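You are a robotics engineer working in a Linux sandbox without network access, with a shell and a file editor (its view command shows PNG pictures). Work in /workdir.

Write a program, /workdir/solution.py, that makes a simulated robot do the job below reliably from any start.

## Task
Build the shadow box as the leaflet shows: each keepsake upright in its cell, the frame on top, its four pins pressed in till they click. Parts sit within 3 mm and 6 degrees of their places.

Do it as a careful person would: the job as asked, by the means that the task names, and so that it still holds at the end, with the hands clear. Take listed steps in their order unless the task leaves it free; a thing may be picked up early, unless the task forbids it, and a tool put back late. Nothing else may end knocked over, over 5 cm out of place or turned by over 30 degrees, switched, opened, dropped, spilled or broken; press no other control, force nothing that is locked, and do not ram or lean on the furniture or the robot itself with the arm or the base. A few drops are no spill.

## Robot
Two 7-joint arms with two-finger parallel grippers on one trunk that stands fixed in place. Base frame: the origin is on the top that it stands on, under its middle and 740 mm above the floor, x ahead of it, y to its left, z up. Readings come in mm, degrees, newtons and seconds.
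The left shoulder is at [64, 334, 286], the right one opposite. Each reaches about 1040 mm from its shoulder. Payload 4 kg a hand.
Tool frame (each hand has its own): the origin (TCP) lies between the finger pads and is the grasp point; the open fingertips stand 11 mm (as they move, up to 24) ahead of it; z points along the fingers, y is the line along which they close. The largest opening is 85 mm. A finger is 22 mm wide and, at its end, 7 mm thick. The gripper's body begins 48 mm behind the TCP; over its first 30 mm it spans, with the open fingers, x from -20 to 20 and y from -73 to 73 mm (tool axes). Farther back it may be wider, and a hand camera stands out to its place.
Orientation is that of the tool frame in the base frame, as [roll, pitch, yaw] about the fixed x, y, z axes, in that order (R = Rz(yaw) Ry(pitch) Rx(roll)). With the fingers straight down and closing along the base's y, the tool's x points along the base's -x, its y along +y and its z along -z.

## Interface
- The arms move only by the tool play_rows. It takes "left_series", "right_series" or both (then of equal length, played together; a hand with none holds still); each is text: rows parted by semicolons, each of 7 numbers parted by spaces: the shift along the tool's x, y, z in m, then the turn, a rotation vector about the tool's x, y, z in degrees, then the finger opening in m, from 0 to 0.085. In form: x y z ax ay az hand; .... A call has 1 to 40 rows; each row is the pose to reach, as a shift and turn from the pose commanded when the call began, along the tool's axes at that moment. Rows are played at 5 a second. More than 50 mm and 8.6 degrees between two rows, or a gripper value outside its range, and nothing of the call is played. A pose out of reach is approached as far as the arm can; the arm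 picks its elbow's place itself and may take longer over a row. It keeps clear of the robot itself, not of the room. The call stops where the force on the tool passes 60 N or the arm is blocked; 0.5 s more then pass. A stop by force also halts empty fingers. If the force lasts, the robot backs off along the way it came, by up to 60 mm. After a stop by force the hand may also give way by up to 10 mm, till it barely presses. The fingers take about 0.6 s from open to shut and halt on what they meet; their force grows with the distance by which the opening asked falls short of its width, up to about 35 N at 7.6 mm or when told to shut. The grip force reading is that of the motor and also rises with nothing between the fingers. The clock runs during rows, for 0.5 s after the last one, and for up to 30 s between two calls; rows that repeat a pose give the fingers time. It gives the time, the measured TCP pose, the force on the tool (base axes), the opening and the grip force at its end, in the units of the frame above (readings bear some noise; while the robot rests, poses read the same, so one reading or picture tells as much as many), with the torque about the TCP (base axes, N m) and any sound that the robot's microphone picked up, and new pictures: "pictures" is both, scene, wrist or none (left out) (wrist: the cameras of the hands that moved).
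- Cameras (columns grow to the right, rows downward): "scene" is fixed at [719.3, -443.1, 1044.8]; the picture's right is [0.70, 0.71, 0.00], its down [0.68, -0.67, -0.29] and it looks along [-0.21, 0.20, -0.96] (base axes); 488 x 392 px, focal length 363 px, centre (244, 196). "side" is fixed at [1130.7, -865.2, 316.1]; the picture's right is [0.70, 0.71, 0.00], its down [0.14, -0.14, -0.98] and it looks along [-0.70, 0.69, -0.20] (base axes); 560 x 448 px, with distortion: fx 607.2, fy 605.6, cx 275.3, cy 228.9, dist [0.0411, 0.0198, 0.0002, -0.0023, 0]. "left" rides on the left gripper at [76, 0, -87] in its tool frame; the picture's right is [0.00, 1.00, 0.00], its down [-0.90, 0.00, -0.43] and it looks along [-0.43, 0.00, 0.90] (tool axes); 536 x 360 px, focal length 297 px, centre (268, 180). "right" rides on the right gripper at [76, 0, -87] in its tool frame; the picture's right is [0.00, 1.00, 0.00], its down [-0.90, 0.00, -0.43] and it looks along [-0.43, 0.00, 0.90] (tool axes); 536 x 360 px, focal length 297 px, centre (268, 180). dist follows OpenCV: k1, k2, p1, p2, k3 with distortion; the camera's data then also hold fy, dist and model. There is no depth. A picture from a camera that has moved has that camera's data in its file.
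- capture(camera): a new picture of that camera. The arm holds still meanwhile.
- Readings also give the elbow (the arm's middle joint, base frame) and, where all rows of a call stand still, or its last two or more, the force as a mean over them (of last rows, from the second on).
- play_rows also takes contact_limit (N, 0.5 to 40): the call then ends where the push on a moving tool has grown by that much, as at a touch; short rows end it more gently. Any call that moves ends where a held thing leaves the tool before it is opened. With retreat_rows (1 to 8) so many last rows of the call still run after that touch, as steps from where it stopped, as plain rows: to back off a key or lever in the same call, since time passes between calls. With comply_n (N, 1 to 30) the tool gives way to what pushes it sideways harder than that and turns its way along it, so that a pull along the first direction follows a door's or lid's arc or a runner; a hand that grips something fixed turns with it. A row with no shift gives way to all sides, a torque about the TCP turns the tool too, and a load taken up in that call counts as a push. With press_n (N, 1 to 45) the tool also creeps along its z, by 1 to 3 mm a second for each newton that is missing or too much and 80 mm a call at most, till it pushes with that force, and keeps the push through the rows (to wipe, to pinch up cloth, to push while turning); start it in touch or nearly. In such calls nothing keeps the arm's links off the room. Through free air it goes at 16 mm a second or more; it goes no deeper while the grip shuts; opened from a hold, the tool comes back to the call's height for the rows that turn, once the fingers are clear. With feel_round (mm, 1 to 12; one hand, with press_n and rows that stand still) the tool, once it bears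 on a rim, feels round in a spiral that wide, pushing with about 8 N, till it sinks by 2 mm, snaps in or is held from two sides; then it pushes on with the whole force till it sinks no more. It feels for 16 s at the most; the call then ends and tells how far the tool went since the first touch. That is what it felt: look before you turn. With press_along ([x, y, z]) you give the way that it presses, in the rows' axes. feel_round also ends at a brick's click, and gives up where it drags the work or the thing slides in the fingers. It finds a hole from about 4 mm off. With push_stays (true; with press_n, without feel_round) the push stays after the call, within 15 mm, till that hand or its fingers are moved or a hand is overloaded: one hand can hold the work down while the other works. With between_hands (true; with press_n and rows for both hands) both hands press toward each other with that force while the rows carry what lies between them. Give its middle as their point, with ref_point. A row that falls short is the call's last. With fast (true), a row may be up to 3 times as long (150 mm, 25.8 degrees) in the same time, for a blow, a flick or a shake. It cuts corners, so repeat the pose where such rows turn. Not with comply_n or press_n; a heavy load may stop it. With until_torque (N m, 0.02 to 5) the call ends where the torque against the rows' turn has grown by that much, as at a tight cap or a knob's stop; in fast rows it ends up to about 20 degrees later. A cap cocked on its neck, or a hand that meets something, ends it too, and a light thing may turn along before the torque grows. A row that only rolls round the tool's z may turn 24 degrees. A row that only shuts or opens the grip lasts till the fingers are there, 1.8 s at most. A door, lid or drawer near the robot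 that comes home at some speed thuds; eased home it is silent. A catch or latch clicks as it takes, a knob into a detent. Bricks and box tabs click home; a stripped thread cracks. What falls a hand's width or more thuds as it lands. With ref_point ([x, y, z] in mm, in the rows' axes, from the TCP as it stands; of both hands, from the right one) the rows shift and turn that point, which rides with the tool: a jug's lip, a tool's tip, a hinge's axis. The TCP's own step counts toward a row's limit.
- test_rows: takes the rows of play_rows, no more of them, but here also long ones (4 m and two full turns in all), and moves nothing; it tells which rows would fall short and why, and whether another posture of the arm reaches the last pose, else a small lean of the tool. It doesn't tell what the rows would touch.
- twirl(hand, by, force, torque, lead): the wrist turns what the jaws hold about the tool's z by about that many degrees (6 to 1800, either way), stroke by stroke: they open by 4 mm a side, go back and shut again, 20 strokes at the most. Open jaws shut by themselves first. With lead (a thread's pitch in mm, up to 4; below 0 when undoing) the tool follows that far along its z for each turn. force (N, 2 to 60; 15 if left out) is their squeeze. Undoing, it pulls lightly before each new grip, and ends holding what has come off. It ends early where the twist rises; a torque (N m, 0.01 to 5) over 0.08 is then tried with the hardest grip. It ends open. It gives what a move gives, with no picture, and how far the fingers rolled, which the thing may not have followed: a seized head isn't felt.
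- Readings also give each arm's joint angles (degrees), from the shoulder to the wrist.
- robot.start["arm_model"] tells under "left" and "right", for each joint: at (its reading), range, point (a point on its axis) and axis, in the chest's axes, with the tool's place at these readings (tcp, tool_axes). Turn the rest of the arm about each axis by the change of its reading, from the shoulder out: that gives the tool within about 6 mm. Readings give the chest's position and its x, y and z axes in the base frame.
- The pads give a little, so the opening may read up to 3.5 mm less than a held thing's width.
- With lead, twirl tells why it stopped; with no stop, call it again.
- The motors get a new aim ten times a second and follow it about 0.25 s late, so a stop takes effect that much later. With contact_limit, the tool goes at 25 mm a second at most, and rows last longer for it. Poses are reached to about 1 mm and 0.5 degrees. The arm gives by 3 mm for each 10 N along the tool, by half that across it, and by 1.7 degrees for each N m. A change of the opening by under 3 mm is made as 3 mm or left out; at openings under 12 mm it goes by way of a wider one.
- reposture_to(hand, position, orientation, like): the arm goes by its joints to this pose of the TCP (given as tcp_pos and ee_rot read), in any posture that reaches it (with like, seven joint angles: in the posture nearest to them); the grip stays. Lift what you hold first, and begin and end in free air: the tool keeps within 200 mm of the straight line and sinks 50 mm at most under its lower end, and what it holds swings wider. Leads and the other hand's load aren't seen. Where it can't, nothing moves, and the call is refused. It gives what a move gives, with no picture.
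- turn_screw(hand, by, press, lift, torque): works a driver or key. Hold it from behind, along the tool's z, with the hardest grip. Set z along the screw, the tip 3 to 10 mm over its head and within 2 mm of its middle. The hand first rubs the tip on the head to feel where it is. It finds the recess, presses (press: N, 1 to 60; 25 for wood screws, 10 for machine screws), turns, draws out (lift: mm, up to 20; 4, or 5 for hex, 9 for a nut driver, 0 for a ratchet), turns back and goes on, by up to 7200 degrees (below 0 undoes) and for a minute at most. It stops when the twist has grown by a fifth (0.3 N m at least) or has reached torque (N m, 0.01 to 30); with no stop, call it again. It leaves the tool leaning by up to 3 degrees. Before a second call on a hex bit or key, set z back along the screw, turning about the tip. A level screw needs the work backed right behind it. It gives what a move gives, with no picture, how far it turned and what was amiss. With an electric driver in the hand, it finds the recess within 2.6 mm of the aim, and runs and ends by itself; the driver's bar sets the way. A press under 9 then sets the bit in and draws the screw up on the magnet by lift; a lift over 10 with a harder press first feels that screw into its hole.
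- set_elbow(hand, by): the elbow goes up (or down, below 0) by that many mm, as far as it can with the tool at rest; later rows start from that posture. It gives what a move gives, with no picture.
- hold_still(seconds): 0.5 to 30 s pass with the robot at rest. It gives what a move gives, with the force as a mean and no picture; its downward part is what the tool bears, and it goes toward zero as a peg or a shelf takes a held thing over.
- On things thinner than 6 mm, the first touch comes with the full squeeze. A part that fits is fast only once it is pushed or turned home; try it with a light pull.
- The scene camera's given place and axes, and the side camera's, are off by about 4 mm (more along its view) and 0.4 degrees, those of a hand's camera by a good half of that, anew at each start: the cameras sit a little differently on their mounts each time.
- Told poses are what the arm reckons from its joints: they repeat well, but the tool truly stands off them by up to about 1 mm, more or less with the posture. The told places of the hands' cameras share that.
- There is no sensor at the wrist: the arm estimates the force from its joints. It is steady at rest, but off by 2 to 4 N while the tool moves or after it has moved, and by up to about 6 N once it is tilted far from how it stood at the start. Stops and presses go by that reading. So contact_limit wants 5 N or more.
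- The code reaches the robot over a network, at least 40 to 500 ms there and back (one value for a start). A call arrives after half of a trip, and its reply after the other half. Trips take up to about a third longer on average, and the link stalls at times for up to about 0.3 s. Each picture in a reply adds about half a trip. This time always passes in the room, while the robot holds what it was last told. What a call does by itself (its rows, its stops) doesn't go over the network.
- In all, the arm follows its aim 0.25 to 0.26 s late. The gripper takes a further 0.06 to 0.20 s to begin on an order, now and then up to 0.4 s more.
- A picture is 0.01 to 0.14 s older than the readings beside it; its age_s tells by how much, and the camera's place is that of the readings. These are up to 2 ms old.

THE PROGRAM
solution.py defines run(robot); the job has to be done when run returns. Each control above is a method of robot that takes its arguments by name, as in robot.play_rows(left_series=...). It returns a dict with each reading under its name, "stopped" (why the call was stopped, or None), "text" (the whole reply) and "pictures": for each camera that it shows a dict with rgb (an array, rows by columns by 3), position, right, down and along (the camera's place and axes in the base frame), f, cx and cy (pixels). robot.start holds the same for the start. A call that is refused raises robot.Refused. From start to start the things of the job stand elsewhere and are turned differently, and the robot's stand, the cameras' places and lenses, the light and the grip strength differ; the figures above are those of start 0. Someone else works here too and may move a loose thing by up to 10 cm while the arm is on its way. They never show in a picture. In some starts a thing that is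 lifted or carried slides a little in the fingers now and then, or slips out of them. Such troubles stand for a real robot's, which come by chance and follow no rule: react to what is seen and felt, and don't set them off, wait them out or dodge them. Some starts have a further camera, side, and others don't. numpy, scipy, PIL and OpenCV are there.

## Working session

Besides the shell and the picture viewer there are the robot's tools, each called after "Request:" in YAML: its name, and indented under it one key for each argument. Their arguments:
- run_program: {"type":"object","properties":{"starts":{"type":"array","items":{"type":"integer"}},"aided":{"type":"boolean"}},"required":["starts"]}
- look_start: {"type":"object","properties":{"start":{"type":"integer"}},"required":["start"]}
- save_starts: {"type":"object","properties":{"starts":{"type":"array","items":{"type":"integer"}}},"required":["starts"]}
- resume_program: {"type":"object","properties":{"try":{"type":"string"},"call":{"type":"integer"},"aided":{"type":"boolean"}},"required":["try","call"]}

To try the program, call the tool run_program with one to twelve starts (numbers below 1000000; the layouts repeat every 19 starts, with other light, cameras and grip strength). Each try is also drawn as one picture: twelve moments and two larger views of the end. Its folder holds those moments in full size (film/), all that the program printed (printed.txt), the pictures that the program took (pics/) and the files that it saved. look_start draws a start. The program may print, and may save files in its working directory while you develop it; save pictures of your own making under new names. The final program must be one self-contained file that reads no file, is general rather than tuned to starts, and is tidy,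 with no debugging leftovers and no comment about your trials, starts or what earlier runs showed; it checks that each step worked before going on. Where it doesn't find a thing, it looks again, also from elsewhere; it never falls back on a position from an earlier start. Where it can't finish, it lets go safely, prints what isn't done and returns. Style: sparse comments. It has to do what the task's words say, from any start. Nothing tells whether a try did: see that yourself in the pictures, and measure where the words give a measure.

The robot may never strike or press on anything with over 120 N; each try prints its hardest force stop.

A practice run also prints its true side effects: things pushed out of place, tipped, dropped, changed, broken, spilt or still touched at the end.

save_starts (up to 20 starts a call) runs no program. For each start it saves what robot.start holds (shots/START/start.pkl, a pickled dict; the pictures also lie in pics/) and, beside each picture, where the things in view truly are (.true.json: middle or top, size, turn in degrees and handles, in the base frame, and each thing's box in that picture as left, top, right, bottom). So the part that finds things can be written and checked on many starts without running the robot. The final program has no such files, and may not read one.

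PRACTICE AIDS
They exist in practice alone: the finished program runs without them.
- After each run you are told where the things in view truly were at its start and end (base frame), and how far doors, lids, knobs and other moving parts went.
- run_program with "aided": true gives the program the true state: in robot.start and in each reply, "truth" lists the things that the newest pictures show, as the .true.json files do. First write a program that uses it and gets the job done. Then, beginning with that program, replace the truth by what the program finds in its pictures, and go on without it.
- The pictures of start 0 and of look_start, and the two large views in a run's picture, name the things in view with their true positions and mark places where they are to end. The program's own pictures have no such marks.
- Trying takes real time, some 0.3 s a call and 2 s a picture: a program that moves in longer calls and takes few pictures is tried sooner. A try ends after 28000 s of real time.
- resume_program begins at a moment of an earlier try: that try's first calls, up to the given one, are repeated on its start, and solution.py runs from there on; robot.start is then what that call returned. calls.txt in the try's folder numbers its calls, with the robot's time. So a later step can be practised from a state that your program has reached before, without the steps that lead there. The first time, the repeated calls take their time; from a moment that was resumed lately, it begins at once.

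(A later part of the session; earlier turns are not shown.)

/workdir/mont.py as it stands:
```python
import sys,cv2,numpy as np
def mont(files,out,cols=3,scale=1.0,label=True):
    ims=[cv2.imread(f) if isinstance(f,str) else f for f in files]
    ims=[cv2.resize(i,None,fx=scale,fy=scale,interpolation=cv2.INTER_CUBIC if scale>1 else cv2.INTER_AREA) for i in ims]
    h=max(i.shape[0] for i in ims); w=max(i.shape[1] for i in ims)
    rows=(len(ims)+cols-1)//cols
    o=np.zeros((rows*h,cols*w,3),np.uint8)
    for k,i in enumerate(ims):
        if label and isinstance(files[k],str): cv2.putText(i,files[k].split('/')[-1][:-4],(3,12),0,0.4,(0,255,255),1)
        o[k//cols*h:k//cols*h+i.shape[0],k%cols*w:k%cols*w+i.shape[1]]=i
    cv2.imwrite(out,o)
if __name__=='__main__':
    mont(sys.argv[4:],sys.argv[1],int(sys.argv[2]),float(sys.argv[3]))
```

```bash
cd /workdir && sed -n 1,420p src/e_job.py
```

```text
# ---------------------------------------------------------------- the job

PARKED = {"left": shift(330, 300, 380) @ pointing(180), "right": shift(230, -680, 350) @ pointing(110)}
READY = {"left": shift(330, -80, 330) @ pointing(120), "right": shift(330, -180, 330) @ pointing(180, 20)}
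STATIONS = [("right", READY["right"], 85), ("right", READY["right"], 0),
            ("right", shift(560, -180, 330) @ pointing(180, 20), 85),
            ("right", shift(750, -180, 330) @ pointing(180, 20), 85),
            ("left", shift(260, -60, 310) @ pointing(90, 20), 85),
            ("left", shift(260, 100, 330) @ pointing(90, 20), 85)]
CARRY = 100.


def easiest(arm, poses):
    return min(poses, key=arm.chain.strain)


def around(T, by):
    return T[0, 3] - by, T[0, 3] + by, T[1, 3] - by, T[1, 3] + by


class Bench:
    """The two arms, what they have seen, and where the case stands."""

    def __init__(self, robot):
        self.robot = robot
        self.left, self.right = Arm(robot, "left"), Arm(robot, "right")
        self.working = self.right
        self.posts = np.array([self.left.chain.points[0, :2], self.right.chain.points[0, :2], (0, 0)])
        self.views, self.calibrated = {}, []
        self.case = self.board = self.source = None
        self.top, self.height = CASE, RIM

    def begin(self):
        self.left.move(at_height(self.left.aim, 380))
        self.left.reposture(PARKED["left"])
        self.right.reposture(READY["right"])
        self.find_case()
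        self.use(self.right)

    def use(self, arm):
        """Only one arm is over the bench at a time."""
        if arm is not self.working:
            self.working.travel(READY[self.working.side], CARRY + 60)
            self.working.travel(PARKED[self.working.side])
            self.working = arm
            arm.travel(READY[arm.side])
        if self.case is not None and arm.side not in self.calibrated:
            self.calibrate(arm)

    def effort(self, arm, T):
        """Strain, and nearness of the hand to the robot's posts, to the bench and to what stands at its back."""
        centres, radii = apply(T, HAND[:, :3]), HAND[:, 3]
        gaps = norm(centres[:, None, :2] - self.posts, axis=2) - radii[:, None] - 52
        gap = (gaps + np.maximum(centres[:, 2:] - 380, 0)).min()
        low = 50 - (centres[:, 2] - radii)[2:].min()
        back = (centres[:, 1] + radii - 0.5 * centres[:, 2])[centres[:, 0] + radii > 240].max(initial=0)
        if gap < 0 or low > 25:
            return np.inf
        return arm.chain.strain(T) + max(0, 30 - gap) / 10 + max(0, low) / 4 + back / 25

    def boxes(self):
        """What stands about: the middle of its top, its half length and its half width."""
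        return [(at_height(self.case, self.height), 99, 87), (self.board, 125, 142),
                (self.board @ shift(0, 122.5, BAR_TOP - BOARD_TOP), 100, 12)]

    def level(self, point):
        return max([0] + [T[2, 3] for T, x, y in self.boxes() if (np.abs(apply(inv(T), point)[:2]) < (x, y)).all()])

    def clash(self, T, opening, others=()):
        """How deep the open fingers would reach into what stands about."""
        corners = apply(T, finger_corners(opening))
        depth = 0.
        for top, x, y in chain(self.boxes(), others):
            p = apply(inv(top), corners)
            depth = max(depth, np.min([x + 1 - np.abs(p[:, 0]), y + 1 - np.abs(p[:, 1]), -p[:, 2]], 0).max())
        return depth

    def scan(self, order=range(len(STATIONS))):
        """Fresh views of the bench, from one place after another."""
        for k in order:
            side, station, opening = STATIONS[k]
            arm = getattr(self, side)
            self.use(arm)
            arm.travel(station, CARRY + 60)
            arm.grip(opening)
            self.views[k] = keep('survey', arm.look())
            yield self.views[k]

    def vantage(self, arm, point, distance, yaws, lean, row=130):
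        """A pose for looking at the point, swung about it as far as the arm's reach asks."""
        x, y = unit(point[:2] - arm.chain.points[0, :2])
        best, least = None, np.inf
        for swing in (0, -8, 8, -16, 16, -24, 24, -32, 32):
            for yaw in yaws if abs(swing) / 10 < least else ():
                T = arm.camera_on(point, distance, turn(-y * swing, x * swing) @ pointing(yaw, lean), row)
                cost = self.effort(arm, T) + abs(swing) / 10 + norm(between(arm.aim, T)[3:]) / 200
                if cost < least:
                    best, least = T, cost
        if best is None:
            raise Setback("a place cannot be looked at")
        return best

    def look_at(self, point, distance, yaws=range(0, 360, 30), lean=20, row=130, opening=85):
        arm = self.working
        arm.travel(self.vantage(arm, point, distance, yaws, lean, row), CARRY, opening)
        return keep('look', arm.look())

    def find_case(self):
        for _ in self.scan():
            if len(self.views) >= 4:
                views = list(self.views.values())
                fits = [Fit(CASE, views, guess, [9, 9, 1, .05, .05, 4])
                        for guess in search(CASE, views, BENCH, RIM, 3., range(-45, 135, 2), 5)]
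                best = max(fits, key=lambda f: f.count)
                log('case', info(best.pose), best.share)
                if best.share > 0.4:
                    self.case = levelled(best.pose, RIM)
                    return
        raise Trouble("the case is not to be seen")

    def find_board(self, views):
        guesses = search(BOARD, views, BENCH, BOARD_TOP, 3., range(-44, 45, 2))
        best = max((Fit(BOARD, views, guess, [9, 9, .1, .05, .05, 4]) for guess in guesses), key=lambda f: f.count)
        log('board', info(best.pose), best.share, best.count)
        if best.share > 0.35 or self.board is None:
            self.board = levelled(best.pose, BOARD_TOP)

    def calibrate(self, arm):
        ahead = 180 + arm.chain.bearing(self.case @ DOWN)
        self.follow_case(self.look_at(self.case[:3, 3], 260, [ahead], 15, 140))
        views = [self.look_at(self.case[:3, 3], distance, [ahead + yaw], lean, 140)
                 for yaw, lean, distance in ((0, 10, 240), (80, 0, 220), (-80, 0, 220), (20, -15, 200))]
        self.case = levelled(calibrate(arm, CASE, views, levelled(self.case, RIM)), RIM)
        arm.gain = arm.gain * CASE.balance(views, self.case)
        self.calibrated.append(arm.side)
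        log('calibrated', info(self.case), between(np.eye(4), arm.correction), arm.gain)

    def see_case(self, view):
        """Follows the case in this view, wherever it has been pushed. False if too little of it shows."""
        fit = Fit(self.top, [view], levelled(self.case, self.height), [3, 3, 0.7, .05, .05, 2])
        if fit.share < 0.8:
            yaws = yaw_of(self.case) + np.arange(-44, 45, 2)
            guesses = search(self.top, [view], around(self.case, 240), self.height, 2., yaws, 3)
            fit = max([fit] + [Fit(self.top, [view], T, [5, 5, 0.7, .05, .05, 3]) for T in guesses], key=lambda f: f.count)
        log('  case moved', between(self.case, raised(fit.pose, RIM - self.height)), fit.share, fit.count, fit.doubt[[0, 1, 5]])
        if fit.share < 0.7 or fit.count < 25 or fit.doubt[:2].max() > 0.5:
            return False
        self.case = raised(fit.pose, RIM - self.height)
        return True

    def follow_case(self, view):
        """As see_case, but rises for a wider view if need be. True if the case stands where it stood."""
        before, arm = self.case, self.working
        for distance in (250, 330, 400, None):
            if self.see_case(view):
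                return distance == 250 and norm(between(before, self.case)) < 4
            if distance:
                view = self.look_at(self.case[:3, 3], distance, [yaw_of(arm.aim @ DOWN)], 10, 110, None)
        raise Trouble("the case is not to be seen")

    def choose(self, options):
        """Of options (cost, arm, grasp, goals), the cheapest that the robot says it can reach."""
        for cost, arm, grasp, goals in sorted(options, key=lambda option: option[0])[:12]:
            if cost < np.inf:
                self.use(arm)
                if arm.reaches(goals, CARRY, grasp.width + 6):
                    log('  plan', arm.side, cost, grasp.cost, grasp.width)
                    return grasp, goals
        raise Setback("it is out of reach")

    def take(self, goal, width, play):
        """Down round a thing of this width, with so much play between the fingers, and up with it."""
        arm = self.working
        arm.move(raised(goal, 22), width + play, stride=6)
        if not arm.move(goal, stride=5, contact_limit=10):
            st(arm, 'in the way')
            if arm.at[2, 3] > goal[2, 3] + 4:
                raise Setback("something is in the way of the fingers")
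            arm.move(raised(arm.at, 1))
        found = arm.grip(width - 9); st(arm, 'gripped')
        if not -min(4.5, width / 2) < found - width < 2:
            raise Setback("it was not gripped")
        self.source, arm.gripped = arm.aim, arm.at
        if not arm.move(raised(arm.aim, 16), stride=4):
            st(arm, 'lift')
            raise Setback("it did not come up")
        st(arm, 'lifted')

    def release(self, opening):
        arm = self.working
        arm.grip(opening)
        self.source = None
        arm.move(raised(arm.aim, 40), stride=6)


class Job(Bench):

    # ---- dividers

    def find_divider(self, length):
        arm = self.right
        for yaw in (270, 90):
            view = self.look_at(self.rack, 220, [yaw], -3, 150)
            x, y = self.rack[:2]
            found = standing_dividers(view, (x - 110, x + 110, y - 110, y + 110))
            log('dividers', [(n, info(T)) for n, T in found])
            for n, T in found:
                if n == length:
                    return T
        raise Trouble("a divider is not to be seen")

    def fit_divider(self, length, slot):
        arm, part = self.right, Divider(length)
        standing = self.find_divider(length)
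        grasp = shift(5, 0, -11) @ pointing(180, 20) @ shift(z=-24)
        goal = easiest(arm, [standing @ turn(z=a) @ grasp for a in (0, 180)])
        arm.travel(raised(goal, 22), CARRY, 18)
        arm.move(goal, stride=5, contact_limit=10); st(arm, 'at')
        arm.grip(0); st(arm, 'gripped')
        held = inv(grasp)
        arm.move(raised(arm.aim, 30), stride=6)
        slot = min((slot @ turn(z=a) for a in (0, 180)), key=lambda S: arm.chain.strain(self.case @ S @ grasp))
        for attempt in range(6):
            arm.travel(self.case @ slot @ shift(-5, 7, 32) @ inv(held), 0 if attempt else CARRY)
            view = keep('hover', arm.look())
            fit = Fit(part, [view], view.tool @ held, [3, .7, .1, .1, .05, .4], (6, 3, 2, 2))
            log('  in hand', between(view.tool @ held, fit.pose), fit.share)
            held = inv(view.tool) @ fit.pose
            view.hide(apply(fit.pose, part.body))
            if not self.follow_case(view):
                continue
            if self.lower_divider(length, self.case @ slot, held, (-1) ** attempt):
                break
            arm.move(raised(arm.aim, 12), stride=3)
        else:
            raise Trouble("divider")
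        keep('down', arm.look())
        arm.grip(16)
        arm.move(raised(arm.aim, 40), stride=10)

    def lower_divider(self, length, slot, held, side):
        """Rolled, one bottom edge finds both grooves and draws the loose case into line."""
        arm = self.right

        def tool(across, height, roll):
            return slot @ shift(0, side * across, height) @ turn(-side * roll) @ shift(0, -side * 1.5, 26) @ inv(held)

        def through(*stops):
            way = []
            for stop in stops:
                way += arm.line(tool(*stop), way[-1] if way else None, stride=0.8, swing=1.5)
            arm.play(way)
            D = inv(slot) @ arm.at @ held
            log('  ', stops[-1], 'far', apply(D, (length / 2, side * 1.5, -26)) - [length / 2, 0, 0], 'near', apply(D, (-length / 2, side * 1.5, -26)) + [length / 2, 0, 0], 'F', arm.force, 'M', arm.moment)

        arm.move(tool(-0.3, 2, 14))
        through((0.3, -1.5, 14), (3, -2.2, 14))
        through((3, -2.6, 7), (2.6, -3.6, 0))
        if arm.at[2, 3] - arm.aim[2, 3] > 1.8:
            return False
        through((1.9, -6, 0))
        arm.move(tool(1.9, -31.5, 0), stride=2, contact_limit=8); st(arm, 'down')
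        return (arm.at @ held)[2, 3] < RIM - 2.5

    def dividers(self):
        self.rack = np.median([T[:3, 3] for T in search(Divider(140, 18), [self.views[2], self.views[3]], BENCH, RACK_TOP, 2., range(-90, 90, 3), 4)], 0) - [0, 0, 10]; log('rack', self.rack)
        for y in (GROOVE_Y, -GROOVE_Y):
            self.fit_divider(LONG, shift(0, y))
        for x in (GROOVE_X, -GROOVE_X):
            self.fit_divider(SHORT, shift(x) @ turn(z=90))

    # ---- tiles

    def locate(self, tile, fresh):
        def best(views):
            return max((tile.spot(view, BENCH, [9], 2., [5, 5, 1, 1, 1, 8]) for view in views), key=lambda f: f.score)

        for views in chain([] if fresh or not self.views else [self.views[:3]], ([view] for view in self.scan())):
            fit = best(views)
            log('  located', info(fit.pose), fit.score)
            if fit.score > 0.25:
                return fit.pose
        raise Trouble(f"the {tile.name} is not to be seen")

    def entry(self, cell, toward, height, tilt):
        """The tile over its cell, dipped and shifted toward the cell's outer corner."""
        x, y = np.where(cell[:2, 3] < 0, -1, 1)
        return self.case @ at_height(cell, WALL - RIM + 2.5 + height) @ shift(x * toward, y * toward) @ turn(-y * tilt, x * tilt)

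    def plan_tile(self, tile, T, cell):
        """Arm and grasp that take the tile and set it in its cell with the least effort."""
        options = []
        for arm, grasp in product((self.right, self.left), tile.grasps):
            cost = grasp.cost + 0.5 * (arm is self.left) + 0.3 * (arm is not self.working)
            goals = [T @ grasp.pose, self.entry(cell, 0, 14, 7) @ grasp.pose, self.case @ cell @ grasp.pose]
            taking = self.effort(arm, goals[0])
            if taking < np.inf:
                setting = max(self.effort(arm, goal) for goal in goals[1:]) + fall(cell, grasp.pose, grasp.width) / 10
                options.append((cost + taking + setting, arm, grasp, goals))
        for cost, arm, grasp, goals in sorted(options, key=lambda option: option[0])[:12]:
            self.use(arm)
            if cost < np.inf and arm.reaches(goals, CARRY, grasp.width + 12):
                log('  plan', arm.side, cost, grasp.cost, grasp.width)
                return arm, grasp
        raise Trouble(f"the {tile.name} is out of reach")

    def take_tile(self, tile, T, cell):
        arm, grasp = self.plan_tile(tile, T, cell)
        for _ in range(5):
            hover = raised(T @ grasp.pose, 35)
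            arm.travel(hover, CARRY if apart(hover, arm.aim) > 30 else 0, 70)
            view, slack = keep(tile.name, arm.look()), [3, 3, 4, 8, 8, 6]
            fit = tile.match([view], T, slack)
            if fit.score < 0.6:
                fit = max(fit, tile.spot(view, around(T, 70), [4, 12], 1., slack), key=lambda f: f.score)
            log('  seen', info(fit.pose), fit.score, fit.likeness, fit.share)
            if fit.score < 0.25:
                raise Setback(f"the {tile.name} is no longer where it was")
            if tile.name == "spool" and abs(between(T, fit.pose)[5]) > 90:
                fit.pose = fit.pose @ turn(z=180)
            change, T = between(T, fit.pose), fit.pose
            if norm(change[:3]) < 5 and norm(change[3:]) < 5:
                break
            arm, grasp = self.plan_tile(tile, T, cell)
        goal = T @ grasp.pose
        arm.move(raised(goal, 22), grasp.width + 12, stride=6)
        if not arm.move(goal, stride=5, contact_limit=10):
            st(arm, 'in the way')
            raise Setback(f"something is in the way of the {tile.name}")
        width = arm.grip(grasp.width - 9); st(arm, 'gripped')
        if not -4.5 < width - grasp.width < 2:
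            raise Setback(f"the {tile.name} was not gripped")
        if not arm.move(raised(arm.aim, 16), stride=4):
            st(arm, 'lift')
            raise Setback(f"the {tile.name} did not come up")
        return arm, grasp

    def set_tile(self, tile, cell, arm, grasp):
        held = inv(grasp.pose)
        for attempt in range(6):
            arm.travel(self.entry(cell, -2, 15, 7) @ inv(held), 0 if attempt else CARRY)
            view = keep('held', arm.look())
            fit = Fit(tile, [view], view.tool @ held, [2, 2, 1.5, 3, 3, 3], (10, 5, 2, 2))
            log('  in hand', between(view.tool @ held, fit.pose), fit.share, fit.count, tile.likeness([view], fit.pose))
            held = inv(view.tool) @ fit.pose
            view.hide(apply(fit.pose, tile.plate))
            if not self.follow_case(view):
                continue
            stops = [self.entry(cell, *stop) @ inv(held) for stop in ((-2, 11, 7), (-2, 3, 7), (0.8, 2.5, 7), (0.8, -5, 0), (0, -7, 0))]
            arm.move(stops[0], stride=3)
            way = []
            for stop in stops[1:]:
                way += arm.line(stop, way[-1] if way else None, stride=1.5, swing=2)
            ok = arm.play(way, contact_limit=6); st(arm, 'entered')
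            if ok:
                drop = fall(cell, inv(held), grasp.width)
                arm.move(raised(self.case @ cell, max(drop, 0.5)) @ inv(held), stride=3, contact_limit=6); st(arm, 'down %.0f' % drop)
                break
            arm.move(raised(arm.aim, 12), stride=3)
        else:
            raise Setback(f"the {tile.name} does not go in")
        arm.grip(grasp.width + 4); st(arm, 'open')
        arm.move(at_height(arm.aim, 80), stride=6)

    def seated(self, tile, cell):
        view = self.look_at((self.case @ cell)[:3, 3], 170)
        self.see_case(view)
        fit = Fit(tile, [view], self.case @ cell, [1, 1, .3, .3, .3, 1.5], (3, 2))
        likeness = tile.likeness([view], fit.pose)
        log('  seated', between(self.case @ cell, fit.pose), fit.share, likeness, tile.likeness([view], fit.pose @ turn(z=180)))
        return likeness > 0.4

    def fit_tile(self, tile, cell):
        log(tile.name)
        for attempt in range(4):
            try:
                self.set_tile(tile, cell, *self.take_tile(tile, self.locate(tile, attempt > 0), cell))
                if self.seated(tile, cell):
                    return
                raise Trouble('not seated')
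            except Setback as setback:
                log('SETBACK', setback); st(self.working)
                arm = self.working
                arm.grip(min(85, arm.width + 10))
                arm.move(raised(arm.aim, 40))
        raise Trouble(tile.name)

    # ---- frame

    def spot_frame(self, view):
        fits = [Fit(FRAME, [view], guess, [6, 6, 2, 1, 1, 4]) for guess in search(FRAME, [view], BENCH, 27, 3., range(0, 180, 2))]
        for fit in fits:
            fit.score = fit.share * FRAME.likeness([view], fit.pose) * min(1, fit.count / 80)
        return max(fits, key=lambda f: f.score)

    def fit_frame(self):
        for view in self.scan((3, 2, 0, 4)):
            fit = self.spot_frame(view)
            log('frame', info(fit.pose), fit.share, fit.count)
            if fit.score > 0.5:
                break
        else:
            raise Setback("it is not to be seen")
        self.use(self.right)
        arm, T = self.right, fit.pose
        view = self.look_at(T[:3, 3], 230, lean=15, row=140)
        fit = Fit(FRAME, [view], T, [4, 4, 2, 1, 1, 3])
        log('frame', info(fit.pose), fit.share, fit.count)
        T = fit.pose
        options = []
        for grasp, a in product(FRAME.grasps, (0, 180)):
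            goals = [T @ grasp.pose, raised(self.case, 15) @ turn(z=a) @ grasp.pose]
            cost = grasp.cost + sum(self.effort(arm, goal) for goal in goals) + self.clash(goals[0], 27)
            options.append((cost + norm(between(*goals)[3:]) / 90, arm, grasp, goals))
        grasp, goals = self.choose(options)
        held = inv(grasp.pose)
        seat = turn(z=180 * round(between(self.case, goals[1] @ held)[5] / 180)) @ shift(z=15)
        arm.travel(raised(goals[0], 25), CARRY, 85)
```

```bash
cd /workdir && sed -n 421,900p src/e_job.py
```

```text
        hover = keep('frame hover', arm.look())
        fit = Fit(FRAME, [hover, view], T, [2, 2, 1, .5, .5, 2])
        log('frame', info(fit.pose), fit.share, fit.count)
        self.take(fit.pose @ grasp.pose, 15, 12)
        aside = shift(*(-22 * np.sign(grasp.pose[:2, 3].round() * (np.abs(grasp.pose[:2, 3]) > 50) + np.round(grasp.pose[:2, 0]))), 20)
        for attempt in range(4):
            arm.travel(self.case @ seat @ aside @ inv(held), 0 if attempt else CARRY); st(arm, 'hover')
            view = keep('held', arm.look())
            fit = Fit(FRAME, [view], view.tool @ held, [2, 2, 1, 2, 2, 1])
            log('  in hand', between(view.tool @ held, fit.pose), fit.share, fit.count, fit.doubt)
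            held = inv(view.tool) @ fit.pose
            for rail in FRAME.rails:
                view.hide(apply(fit.pose, rail))
            if self.follow_case(view):
                break
        goal = self.case @ seat @ inv(held)
        arm.move(raised(goal, 10), stride=8)
        arm.move(raised(goal, 3), stride=2); st(arm, 'above')
        keep('above', arm.look())
        arm.move(raised(goal, -1), stride=1, contact_limit=6); st(arm, 'down')
        self.release(27)
        self.top, self.height = FRAME, RIM + FRAME.thickness
        self.see_case(self.look_at(self.case[:3, 3], 230, lean=15, row=140))

    # ---- pins

    def find_pin(self):
        scan = self.scan((0, 1, 4, 5, 2, 3))
        while not self.loose:
            view = next(scan, None)
            if view is None:
                raise Setback("no loose pin is to be seen")
            self.find_board([view])
            view.hide(apply(self.case, prism(rectangle(200, 176), -RIM, 30)))
            self.loose = [fit for fit in pins_in(view, BENCH, self.level) if all(apart(fit.pose, T) > 15 for T in self.false)]
            log('pins', [(f.part.standing, f.pose[:3, 3].round(), round(heading_of(f.pose)), round(f.score, 2)) for f in self.loose])
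        return self.loose.pop(0)

    def plan_pin(self, pin, T, hole):
        """A grasp that brings the pin to the hole, or one that lays it out for such a grasp."""
        others = [(at_height(levelled(fit.pose, 0), fit.pose[2, 3] + 12), 10, 10) for fit in self.loose]
        options = []
        for inserting in (True,) if pin.standing else (True, False):
            takes = []
            for arm, grasp in product((self.right, self.left), pin_grasps(pin.standing, inserting)):
                if arm is self.right or pin.standing or not inserting:
                    cost = grasp.cost + (arm is self.left) + 3 * self.clash(T @ grasp.pose, grasp.width + 4, others)
                    takes.append((cost + self.effort(arm, T @ grasp.pose), arm, grasp))
            for cost, arm, grasp in sorted(takes, key=lambda take: take[0])[:8]:
                if inserting:
                    ends = [(0, hole @ turn(z=a) @ shift(z=12)) for a in range(0, 360, 15)]
                else:
                    ends = self.layouts()
                cost, end = min(((cost + extra + self.effort(arm, P @ grasp.pose), P) for extra, P in ends), key=lambda e: e[0])
                options.append((cost, arm, grasp, [T @ grasp.pose, end @ grasp.pose]))
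        return self.choose(options)

    def layouts(self):
        """Costs and poses of a pin laid on the board for the right hand."""
        spots = [apply(self.board, (x, y, 6.5)) for x, y in product((20, 60), (-40, 0, 40))]
        spot = max(spots, key=lambda p: min([60] + [norm(p - fit.pose[:3, 3]) for fit in self.loose]) + p[0] / 10)
        grasp = pin_grasps(False, True)[0].pose
        return [(4 + self.effort(self.right, P @ grasp), P) for P in (lying(spot, a) for a in range(0, 360, 30))]

    def take_pin(self, fit, hole):
        pin, T = fit.part, fit.pose
        self.plan_pin(pin, T, hole)
        view = self.look_at(apply(T, (0, 0, 2)), 125, lean=20)
        found = pins_in(view, around(T, 30), self.level)
        log('  close', [(f.part.standing, f.pose[:3, 3], round(heading_of(f.pose), 1), round(f.score, 2)) for f in found])
        if not found or found[0].score < 0.6:
            self.false.append(T)
            raise Setback("it is not where it seemed to be")
        pin, T = found[0].part, found[0].pose
        grasp, goals = self.plan_pin(pin, T, hole)
        arm = self.working
        arm.travel(raised(goals[0], 30), CARRY, 60)
        hover = keep('pin hover', arm.look())
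        fit = Fit(pin, [view, hover], T, [2, 2, .5, .1, .1, .1] if pin.standing else [1.5, 2, 2, 5, 3, .1], (4, 3, 2, 2))
        log('  two views', between(T, fit.pose), fit.share, fit.count, pin.overlap(hover, brass_in(hover), fit.pose))
        goal = fit.pose @ grasp.pose if pin.standing else lying(apply(fit.pose, (0, 0, 5.5)), heading_of(fit.pose)) @ grasp.pose
        self.take(goal, grasp.width, 5)
        return goals[1] @ inv(grasp.pose), inv(arm.gripped) @ fit.pose, grasp

    def insert_pin(self, corner, upright, held):
        arm = self.working
        for attempt in range(4):
            over = shift(*apply(self.case, corner)) @ upright @ shift(z=19) @ inv(held)
            arm.travel(raised(over, 6) @ shift(y=8), 0 if attempt else CARRY); st(arm, 'over')
            view = keep('pin held', arm.look())
            across = turn(z=np.degrees(np.arctan2(*inv(held)[[0, 1], 1])) * -1)
            fit = Fit(LYING, [view], view.tool @ held @ across, [1, .4, .5, 1, 2, .1], (6, 3, 2, 2))
            log('  in hand', between(view.tool @ held @ across, fit.pose), fit.share, fit.count, fit.doubt)
            held = inv(view.tool) @ fit.pose @ inv(across)
            view.hide(apply(fit.pose, LYING.head)); view.hide(apply(fit.pose, LYING.shaft))
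            if not self.follow_case(view):
                continue
            over = shift(*apply(self.case, corner)) @ upright @ shift(z=19) @ inv(held)
            arm.move(raised(over, 2), stride=2); st(arm, 'above')
            keep('pin above', arm.look())
            ok = arm.move(raised(over, -10), stride=1, contact_limit=6); st(arm, 'in')
            keep('pin in', arm.look())
            if arm.at[2, 3] < over[2, 3] - 6:
                return self.release(20)
            arm.move(raised(over, 6), stride=2)
        raise Setback("it does not go into its hole")

    def press_pin(self, corner):
        arm = self.working
        poses = [shift(*apply(self.case, corner) + (0, 0, 12)) @ pointing(yaw) @ shift(z=-fingertip(0)) for yaw in range(0, 360, 30)]
        home = min(poses, key=lambda T: self.effort(arm, T) + norm(between(arm.aim, T)[3:]) / 200)
        arm.travel(raised(home, 30), CARRY, 0)
        keep('pin stands', arm.look())
        for limit in (6, 12, 12, 12, 12):
            arm.move(raised(home, -16), stride=1, contact_limit=limit); st(arm, 'press %.1f' % (arm.at[2, 3] - home[2, 3]))
            log(arm.reply['text'][-300:])
        arm.move(raised(home, 30), stride=4)
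        keep('pin pressed', arm.look())

    def fit_pin(self, corner):
        corner = np.r_[corner, FRAME.thickness]
        fit = self.find_pin()
        for _ in range(3):
            end, held, grasp = self.take_pin(fit, shift(*apply(self.case, corner)))
            if tilt_of(end) < 45:
                self.insert_pin(corner, pose(axes=end[:3, :3]), held)
                return self.press_pin(corner)
            arm = self.working
            arm.travel(raised(end @ grasp.pose, 10), CARRY)
            arm.move(end @ grasp.pose, stride=2, contact_limit=6); st(arm, 'laid')
            self.release(grasp.width + 8)
            fit.pose = end
```

```bash
cd /workdir && df -h . | tail -1; du -sh runs; cat exp.py; cat lib.py t6.py; grep -h "in hand\|seated" runs/022_start17/log.txt runs/022_start16/log.txt runs/018_start11/log.txt | cut -c1-120 | head -50; cat runs/030_start17/log.txt runs/031_start17/log.txt | cut -c1-170
```

```text
/dev/vda        252G  2.1G   80G   3% /
570M	runs
def run(robot):
    job = restore(robot, '030_start17', 'frame'); R, L = job.right, job.left
    R.read(robot.start); R.aim = R.at; R.opening = 0
    top = R.aim
    R.move(at_height(top, 99), stride=4)
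    for z in list(np.arange(98, 84, -1.)) + list(np.arange(84, 69, -1.5)):
        R.play([at_height(top, z)] * 3)
        log(z, R.at[:3, 3], R.reply['right_mean force'], R.width, [l for l in R.reply['text'].split('\n') if 'sound' in l or 'click' in l or 'stopped' in l], [k for k in R.reply if 'sound' in k])
    R.move(top, stride=4)
    keep('a', R.look())
    job.height = 48
    job.look_at(np.array([401, -283, 50.]), 125, [90], -25)
    job.look_at(np.array([401, -283, 50.]), 125, [90], 20)
import glob,pickle,types
for _p in sorted(glob.glob('/workdir/src/*.py'))+['/workdir/dev.py']: exec(compile(open(_p).read(),_p,'exec'))
from mont import mont
def load(run):
    out=[];arms={}
    f=open(glob.glob(f'/workdir/runs/{run}*')[0]+'/views.pkl','rb')
    while True:
        try: d=pickle.load(f)
        except EOFError: break
        if d["side"]: out.append(mkview(d))
    return out
def mkview(d):
    T=d['told']; h,w=d['rgb'].shape[:2]
    a=d['side'] and types.SimpleNamespace(side=d['side'],mount=d['mount'],correction=d['corr'],width=d['width'],gain=d.get('gain',np.ones(3,np.float32)),load=[])
    v=View(dict(rgb=d['rgb'],f=d['f'],cx=w/2,cy=h/2,position=T[:3,3],right=T[:3,0],down=T[:3,1],along=T[:3,2]),a); v.name=d['name']; v.d=d
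    return v
def show(v,fits=(),s=2,mask=False,crop=None):
    im=cv2.resize(v.rgb.clip(0,255).astype(np.uint8)[...,::-1].copy(),None,fx=s,fy=s,interpolation=cv2.INTER_CUBIC).copy()
    if mask:
        m=cv2.resize(v.free,None,fx=s,fy=s,interpolation=0); cv2.drawContours(im,cv2.findContours(m,cv2.RETR_LIST,1)[0],-1,(255,0,255),1)
    for f in fits:
        for m in f.marks:
            if m.view is v and len(m.points):
                e=m.errors(f.pose)[0]
                for p,ee,ss in zip(v.project(apply(f.pose,m.points)),e,m.strength):
                    cv2.circle(im,tuple(int(x) for x in (p+.5)*s),1,(0,255,0) if abs(ee)<.8 and ss>.5 else (0,0,255),-1)
    if crop: im=im[int(crop[1]*s):int(crop[3]*s),int(crop[0]*s):int(crop[2]*s)].copy()
    cv2.putText(im,str(getattr(v,'name','')),(3,12),0,0.4,(0,255,255),1)
    return im
import json
def truth(i):
    seen={}
    for f in glob.glob(f'/workdir/shots/{i%19}/pics/*.true.json'):
        for t in json.load(open(f))['things']: seen[t['name']]=t
    return seen
from lib import *
import sys
vs=load(sys.argv[1]); a=int(sys.argv[2]); b=int(sys.argv[3])
print(len(vs))
mont([show(v,s=float(sys.argv[5]) if len(sys.argv)>5 else 1) for v in vs[a:b]],'v/a.png',int(sys.argv[4]))
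  in hand [-1.8   0.03 -0.01  0.    0.   -0.01] 0.94
  in hand [-0.03  0.03 -0.    0.    0.    0.02] 0.97
  in hand [-1.76  0.1  -0.01  0.    0.    0.01] 0.89
  in hand [-2.66 -0.05 -0.   -0.    0.    0.07] 0.64
  in hand [-1.9  -0.04 -0.   -0.    0.    0.07] 0.71
  in hand [ 0.04  1.33 -2.53  1.41  1.43  1.1 ] 0.98 43.00 0.40
  seated [-0.31 -0.98 -0.07 -0.02 -0.   -0.88] 0.34 0.95 0.15
  in hand [ 0.04  3.83 -4.77  4.83  1.04  0.53] 1.00 42.00 0.46
  seated [-0.   -0.72 -0.01 -0.    0.   -0.11] 0.06 0.57 0.24
  in hand [-0.74  0.15  0.97 -1.11 -3.21 -0.72] 0.82 36.00 0.64
  seated [ 0.24 -1.41 -0.02 -0.01  0.   -0.02] 0.23 0.93 0.39
  in hand [0.08 0.37 0.8  0.23 0.21 0.07] 0.98 40.32 0.24
  seated [ 0.52 -0.81  0.37 -0.03 -0.01  0.27] 0.44 0.82 0.40
  in hand [-0.36 -5.8   2.61  1.02 -0.08  2.13] 0.12 5.85 0.20
  in hand [-0.19 -1.38  5.39 -0.16  1.3  -6.14] 0.23 11.71 0.12
  in hand [-0.18 -1.21 -1.17  0.43  0.09 -2.47] 0.22 11.17 0.15
  in hand [-0.16 -3.85  0.23  0.01 -2.3   1.07] 0.42 22.77 0.32
  in hand [-0.34 -4.69  0.7  -1.31 -3.2   0.18] 0.48 27.16 0.33
  in hand [ 0.05 -4.25  0.86 -0.9  -2.47  0.34] 0.37 20.49 0.16
  in hand [ 0.4   1.15 -1.05  3.25 -0.06  6.39] 0.98 42.00 0.41
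  seated [-0.26  0.13 -0.16  0.02  0.01  0.13] 0.23 0.86 0.18
  in hand [-0.31 -0.26 -0.23  2.38 -0.71  0.28] 0.98 40.00 0.66
  seated [ 0.44 -0.71  0.05 -0.   -0.   -0.38] 0.13 0.79 0.19
  in hand [ 0.07  0.77 -0.19  1.74  0.89  0.06] 1.00 40.00 0.48
  seated [ 1.01  0.98 -0.06  0.01 -0.01 -0.12] 0.40 0.89 0.30
  in hand [-0.54 -0.11  1.02 -0.02  1.75  0.38] 0.97 33.00 0.83
  in hand [-0.    0.05  0.51  0.02  1.51 -0.12] 0.97 33.00 0.83
  seated [ 0.49 -0.39 -0.03 -0.   -0.01 -0.4 ] 0.24 0.74 0.14
  in hand [ 0.03  1.9  -1.73  3.35  0.16  0.23] 1.00 41.00 0.54
  in hand [-0.09  0.17  0.45  2.8  -0.79  4.91] 1.00 42.00 0.48
  in hand [-0.02 -0.22  0.29  0.18  0.23  0.34] 1.00 42.00 0.41
  in hand [-0.    0.15  0.01  0.44 -0.09 -0.06] 1.00 41.00 0.37
  seated [ 0.17  0.28 -0.06  0.01  0.04 -2.35] 0.46 0.99 0.99
  in hand [ 2.44 -0.08 -0.01  0.1   0.    0.01] 0.94
  in hand [-0.46 -0.12 -0.01  0.11  0.    0.  ] 0.92
  in hand [ 0.21 -0.05 -0.    0.07  0.   -0.01] 0.90
  in hand [-0.22 -0.02 -0.    0.07  0.   -0.05] 0.84
  in hand [-0.27 -1.43 -2.75  2.26  2.15 -0.04] 0.95 41.00 0.48
  seated [-0.01 -0.99 -0.11  0.    0.01  0.39] 0.43 0.93 0.13
  in hand [ 0.41 -1.24 -1.59  4.11 -3.18 -1.96] 0.86 38.00 0.46
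board [ 253.18 -165.96    7.92    0.97    0.03] 1.00 250.58
frame [ 743.52 -108.59   26.33  158.31    0.32] 0.97 192.95
frame [ 743.15 -108.42   26.67  158.36    0.07] 1.00 182.00
  plan right 0.71 0.00 15
frame [ 743.24 -108.6    26.86  158.33    0.22] 0.92 239.01
   gripped t 805.40 at [765.7 -32.1  42.2] err [0.14 0.06 0.05 0.1  0.23 0.25] F [ 2.2 -1.9  2. ] w 15.90  
   lifted t 807.60 at [765.3 -31.8  57.5] err [-0.54 -0.07  0.57 -0.07  0.13  0.16] F [ 1.  -1.  -2.9] w 15.90  
   hover t 810.80 at [ 458.7 -142.    86.1] err [-0.4   0.   -0.16  0.04 -0.07  0.12] F [ 0.1 -1.6 -3.4] w 15.90  
  in hand [ 0.   -0.4   0.01 -0.04  0.01  0.03] 0.87 13.00 [2.   0.27 1.   1.99 1.98 0.2 ]
  case moved [ 2.    0.17 -0.41  0.   -0.    0.04] 0.75 32.82 [5.   0.06 0.09]
  case moved [ 0.12  0.21  0.18  0.   -0.   -0.  ] 0.89 124.90 [0.12 0.06 0.04]
   hover t 814.30 at [ 459.9 -142.1   85.7] err [ 0.21 -0.02  0.44  0.17 -0.07  0.03] F [ 0.1  0.5 -2.1] w 15.90  
  in hand [ 0.    0.03 -0.    0.   -0.01 -0.03] 0.87 13.00 [2.   0.27 1.   1.99 1.98 0.2 ]
  case moved [-0.    0.04 -0.28 -0.   -0.    0.01] 0.74 32.71 [3.   0.06 0.08]
  case moved [ 0.08 -0.06  0.04 -0.01 -0.01 -0.03] 0.90 125.55 [0.12 0.06 0.04]
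   hover t 819.20 at [ 460.1 -142.6   85.5] err [ 0.24  0.36  0.63  0.1  -0.01 -0.18] F [ 0.4 -0.4 -2.1] w 15.90  
  in hand [-0.    0.04 -0.    0.    0.    0.02] 0.87 13.00 [2.   0.27 1.   1.99 1.98 0.2 ]
  case moved [16.07  0.01 -0.14  0.01  0.01  0.06] 0.59 31.97 [5.   0.06 0.09]
  case moved [ 0.    0.01 -0.13  0.01 -0.    0.  ] 0.90 123.88 [0.12 0.05 0.04]
   hover t 822.70 at [ 459.8 -142.4   85.5] err [ 0.04  0.23  0.48 -0.02 -0.08  0.16] F [-1.5  0.3 -1.3] w 15.90  
  in hand [-0.   -0.04  0.   -0.   -0.02 -0.08] 0.87 13.00 [2.   0.27 1.   1.99 1.98 0.21]
  case moved [-0.    0.06 -0.04  0.01  0.01  0.08] 0.71 31.10 [3.   0.07 0.09]
  case moved [ 0.09  0.1   0.2  -0.    0.   -0.  ] 0.90 125.96 [0.12 0.05 0.04]
   above t 831.30 at [ 481. -119.   69.] err [ 0.26 -0.21  0.38 -0.08 -0.02  0.11] F [-0.3 -0.4 -2.6] w 15.90  
   down t 832.70 at [ 479.9 -118.8   64.7] err [-0.87 -0.46  0.33  0.05 -0.02  0.01] F [ 0.1 -0.7 -2.9] w 15.90  
  case moved [-0.42  0.58 -3.82  0.01  0.    0.01] 0.97 130.00 [0.07 0.06 0.04]
CHECKPOINT frame call 480
PIN 0
board [ 253.1  -165.75    7.95    0.96    0.01] 0.99 151.00
pins [(True, array([326., -43.,  31.]), 31, np.float64(0.79)), (False, array([200., -71.,  14.]), 129, np.float64(0.73)), (False, array([ 114., -120.,    6.]), -125, np.f
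  plan right 0.00 0.00 13
  close [(True, array([325.44, -42.24,  31.04]), np.float64(20.8), np.float64(0.92))]
  test_rows right hand would fall short: row 11, 12, 13, 14, 15, 16, 17 (row 11: the arm would meet the robot's body; short by 16.0 mm and 207.0 degrees; another posture 
  plan right 0.00 0.00 13
  two views [-0.12  0.04 -0.73  0.02  0.    0.  ] 0.76 96.00 0.85
   gripped t 876.00 at [325.2 -42.4  58.2] err [ 0.19  0.12 -2.09 -0.1  -0.18 -0.1 ] F [-0.4 -0.9  2.3] w 12.80  
   lifted t 877.40 at [325.2 -42.4  73.1] err [ 0.19  0.12 -0.99 -0.1  -0.18 -0.1 ] F [ 0.  -0.3 -0.8] w 12.80  
   over t 879.70 at [ 392.6 -282.7  102.4] err [ 0.36  0.3  -1.12 -0.    0.06 -0.  ] F [-0.3  0.8 -1.2] w 12.80  
  in hand [ 0.09 -0.05 -0.23  0.14 -0.63  0.  ] 0.70 34.97 [0.33 0.2  0.45 0.7  0.45 0.1 ]
  case moved [-0.11 -1.4  -0.06  0.    0.    0.07] 0.84 38.00 [0.13 0.33 0.08]
   above t 881.40 at [ 400.7 -283.7   97.6] err [ 0.21  0.23 -0.53  0.05 -0.15 -0.  ] F [-0.4 -1.1 -1.2] w 12.80  
   in t 884.70 at [ 400.9 -283.    89. ] err [-0.5   0.03 -0.    0.05 -0.15 -0.  ] F [-0.1 -1.2  0.9] w 12.80 stopped in row 13 (right hand): the force on the tool change
   press 12.0 t 894.40 at [ 401.7 -283.7   95.9] err [ 0.16 -0.54 -0.   -0.34  0.09 -0.08] F [0.  1.6 0.5] w 0.00 stopped in row 22 (right hand): the force on the tool ch
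about the tool's z of: [150.0, -260.0]
chest position: [0.0, -0.1, 285.9]
chest axes: [[1.0, 0.0, 0.0], [0.0, 1.0, 0.0], [0.0, 0.0, 1.0]]
stopped in row 22 (right hand): the force on the tool changed by as much as was asked; the commanded pose now lies on the row's line, as far along as the tool got
   press 4.9 t 897.80 at [ 401.3 -282.9   88.8] err [-0.63 -0.14 -0.   -0.15 -0.31  0.01] F [0.1 0.8 1.2] w 0.00 stopped in row 14 (right hand): the force on the tool cha
about the tool's z of: [150.0, -260.0]
chest position: [0.0, -0.1, 285.9]
chest axes: [[1.0, 0.0, 0.0], [0.0, 1.0, 0.0], [0.0, 0.0, 1.0]]
stopped in row 14 (right hand): the force on the tool changed by as much as was asked; the commanded pose now lies on the row's line, as far along as the tool got
   press 4.8 t 899.70 at [ 401.2 -282.9   88.7] err [-0.63 -0.04 -0.   -0.15 -0.31  0.01] F [-0.8 -0.5  1.3] w 0.00 stopped in row 7 (right hand): the force on the tool c
 about the tool's z of: [150.0, -260.0]
chest position: [0.0, -0.1, 285.9]
chest axes: [[1.0, 0.0, 0.0], [0.0, 1.0, 0.0], [0.0, 0.0, 1.0]]
stopped in row 7 (right hand): the force on the tool changed by as much as was asked; the commanded pose now lies on the row's line, as far along as the tool got
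   press 4.9 t 901.60 at [ 401.7 -283.    88.8] err [-0.53 -0.54 -0.   -0.15 -0.31 -0.09] F [ 0.8 -1.1  0.1] w 0.00 stopped in row 7 (right hand): the force on the tool c
 about the tool's z of: [150.0, -260.0]
chest position: [0.0, -0.1, 285.9]
chest axes: [[1.0, 0.0, 0.0], [0.0, 1.0, 0.0], [0.0, 0.0, 1.0]]
stopped in row 7 (right hand): the force on the tool changed by as much as was asked; the commanded pose now lies on the row's line, as far along as the tool got
   press 4.8 t 903.50 at [ 401.3 -283.1   88.7] err [-0.43 -0.14 -0.   -0.16 -0.31 -0.09] F [1.1 0.3 0.7] w 0.00 stopped in row 6 (right hand): the force on the tool chan
 about the tool's z of: [150.0, -260.0]
chest position: [0.0, -0.1, 285.9]
chest axes: [[1.0, 0.0, 0.0], [0.0, 1.0, 0.0], [0.0, 0.0, 1.0]]
stopped in row 6 (right hand): the force on the tool changed by as much as was asked; the commanded pose now lies on the row's line, as far along as the tool got
PIN 1
  test_rows right hand would fall short: row 12, 13 (row 12: joint 1, 6 at its end (1 is at the shoulder); short by 14.0 mm and 74.0 degrees; another posture of the arm r
  test_rows right hand would fall short: row 12, 13 (row 12: joint 1, 6 at its end (1 is at the shoulder); short by 14.0 mm and 74.0 degrees; another posture of the arm r
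  test_rows right hand would fall short: row 12, 13 (row 12: joint 1, 6 at its end (1 is at the shoulder); short by 14.0 mm and 74.0 degrees; another posture of the arm r
  plan left 6.00 1.00 13
  close [(False, array([199.09, -70.99,  14.5 ]), np.float64(133.3), np.float64(0.9))]
  plan right 1.43 0.00 13
  two views [-0.4  -0.09  0.02  0.46 -0.74 -0.  ] 0.73 165.42 0.86
   gripped t 942.50 at [208.7 -80.   34.3] err [-0.01 -0.62 -0.42 -0.21  0.   -0.05] F [ 0.2 -0.2  2.3] w 12.80  
   lifted t 944.00 at [207.9 -80.   50. ] err [-0.44 -0.04  0.04 -0.21  0.   -0.05] F [ 0.1  0.9 -1.7] w 12.80  
```

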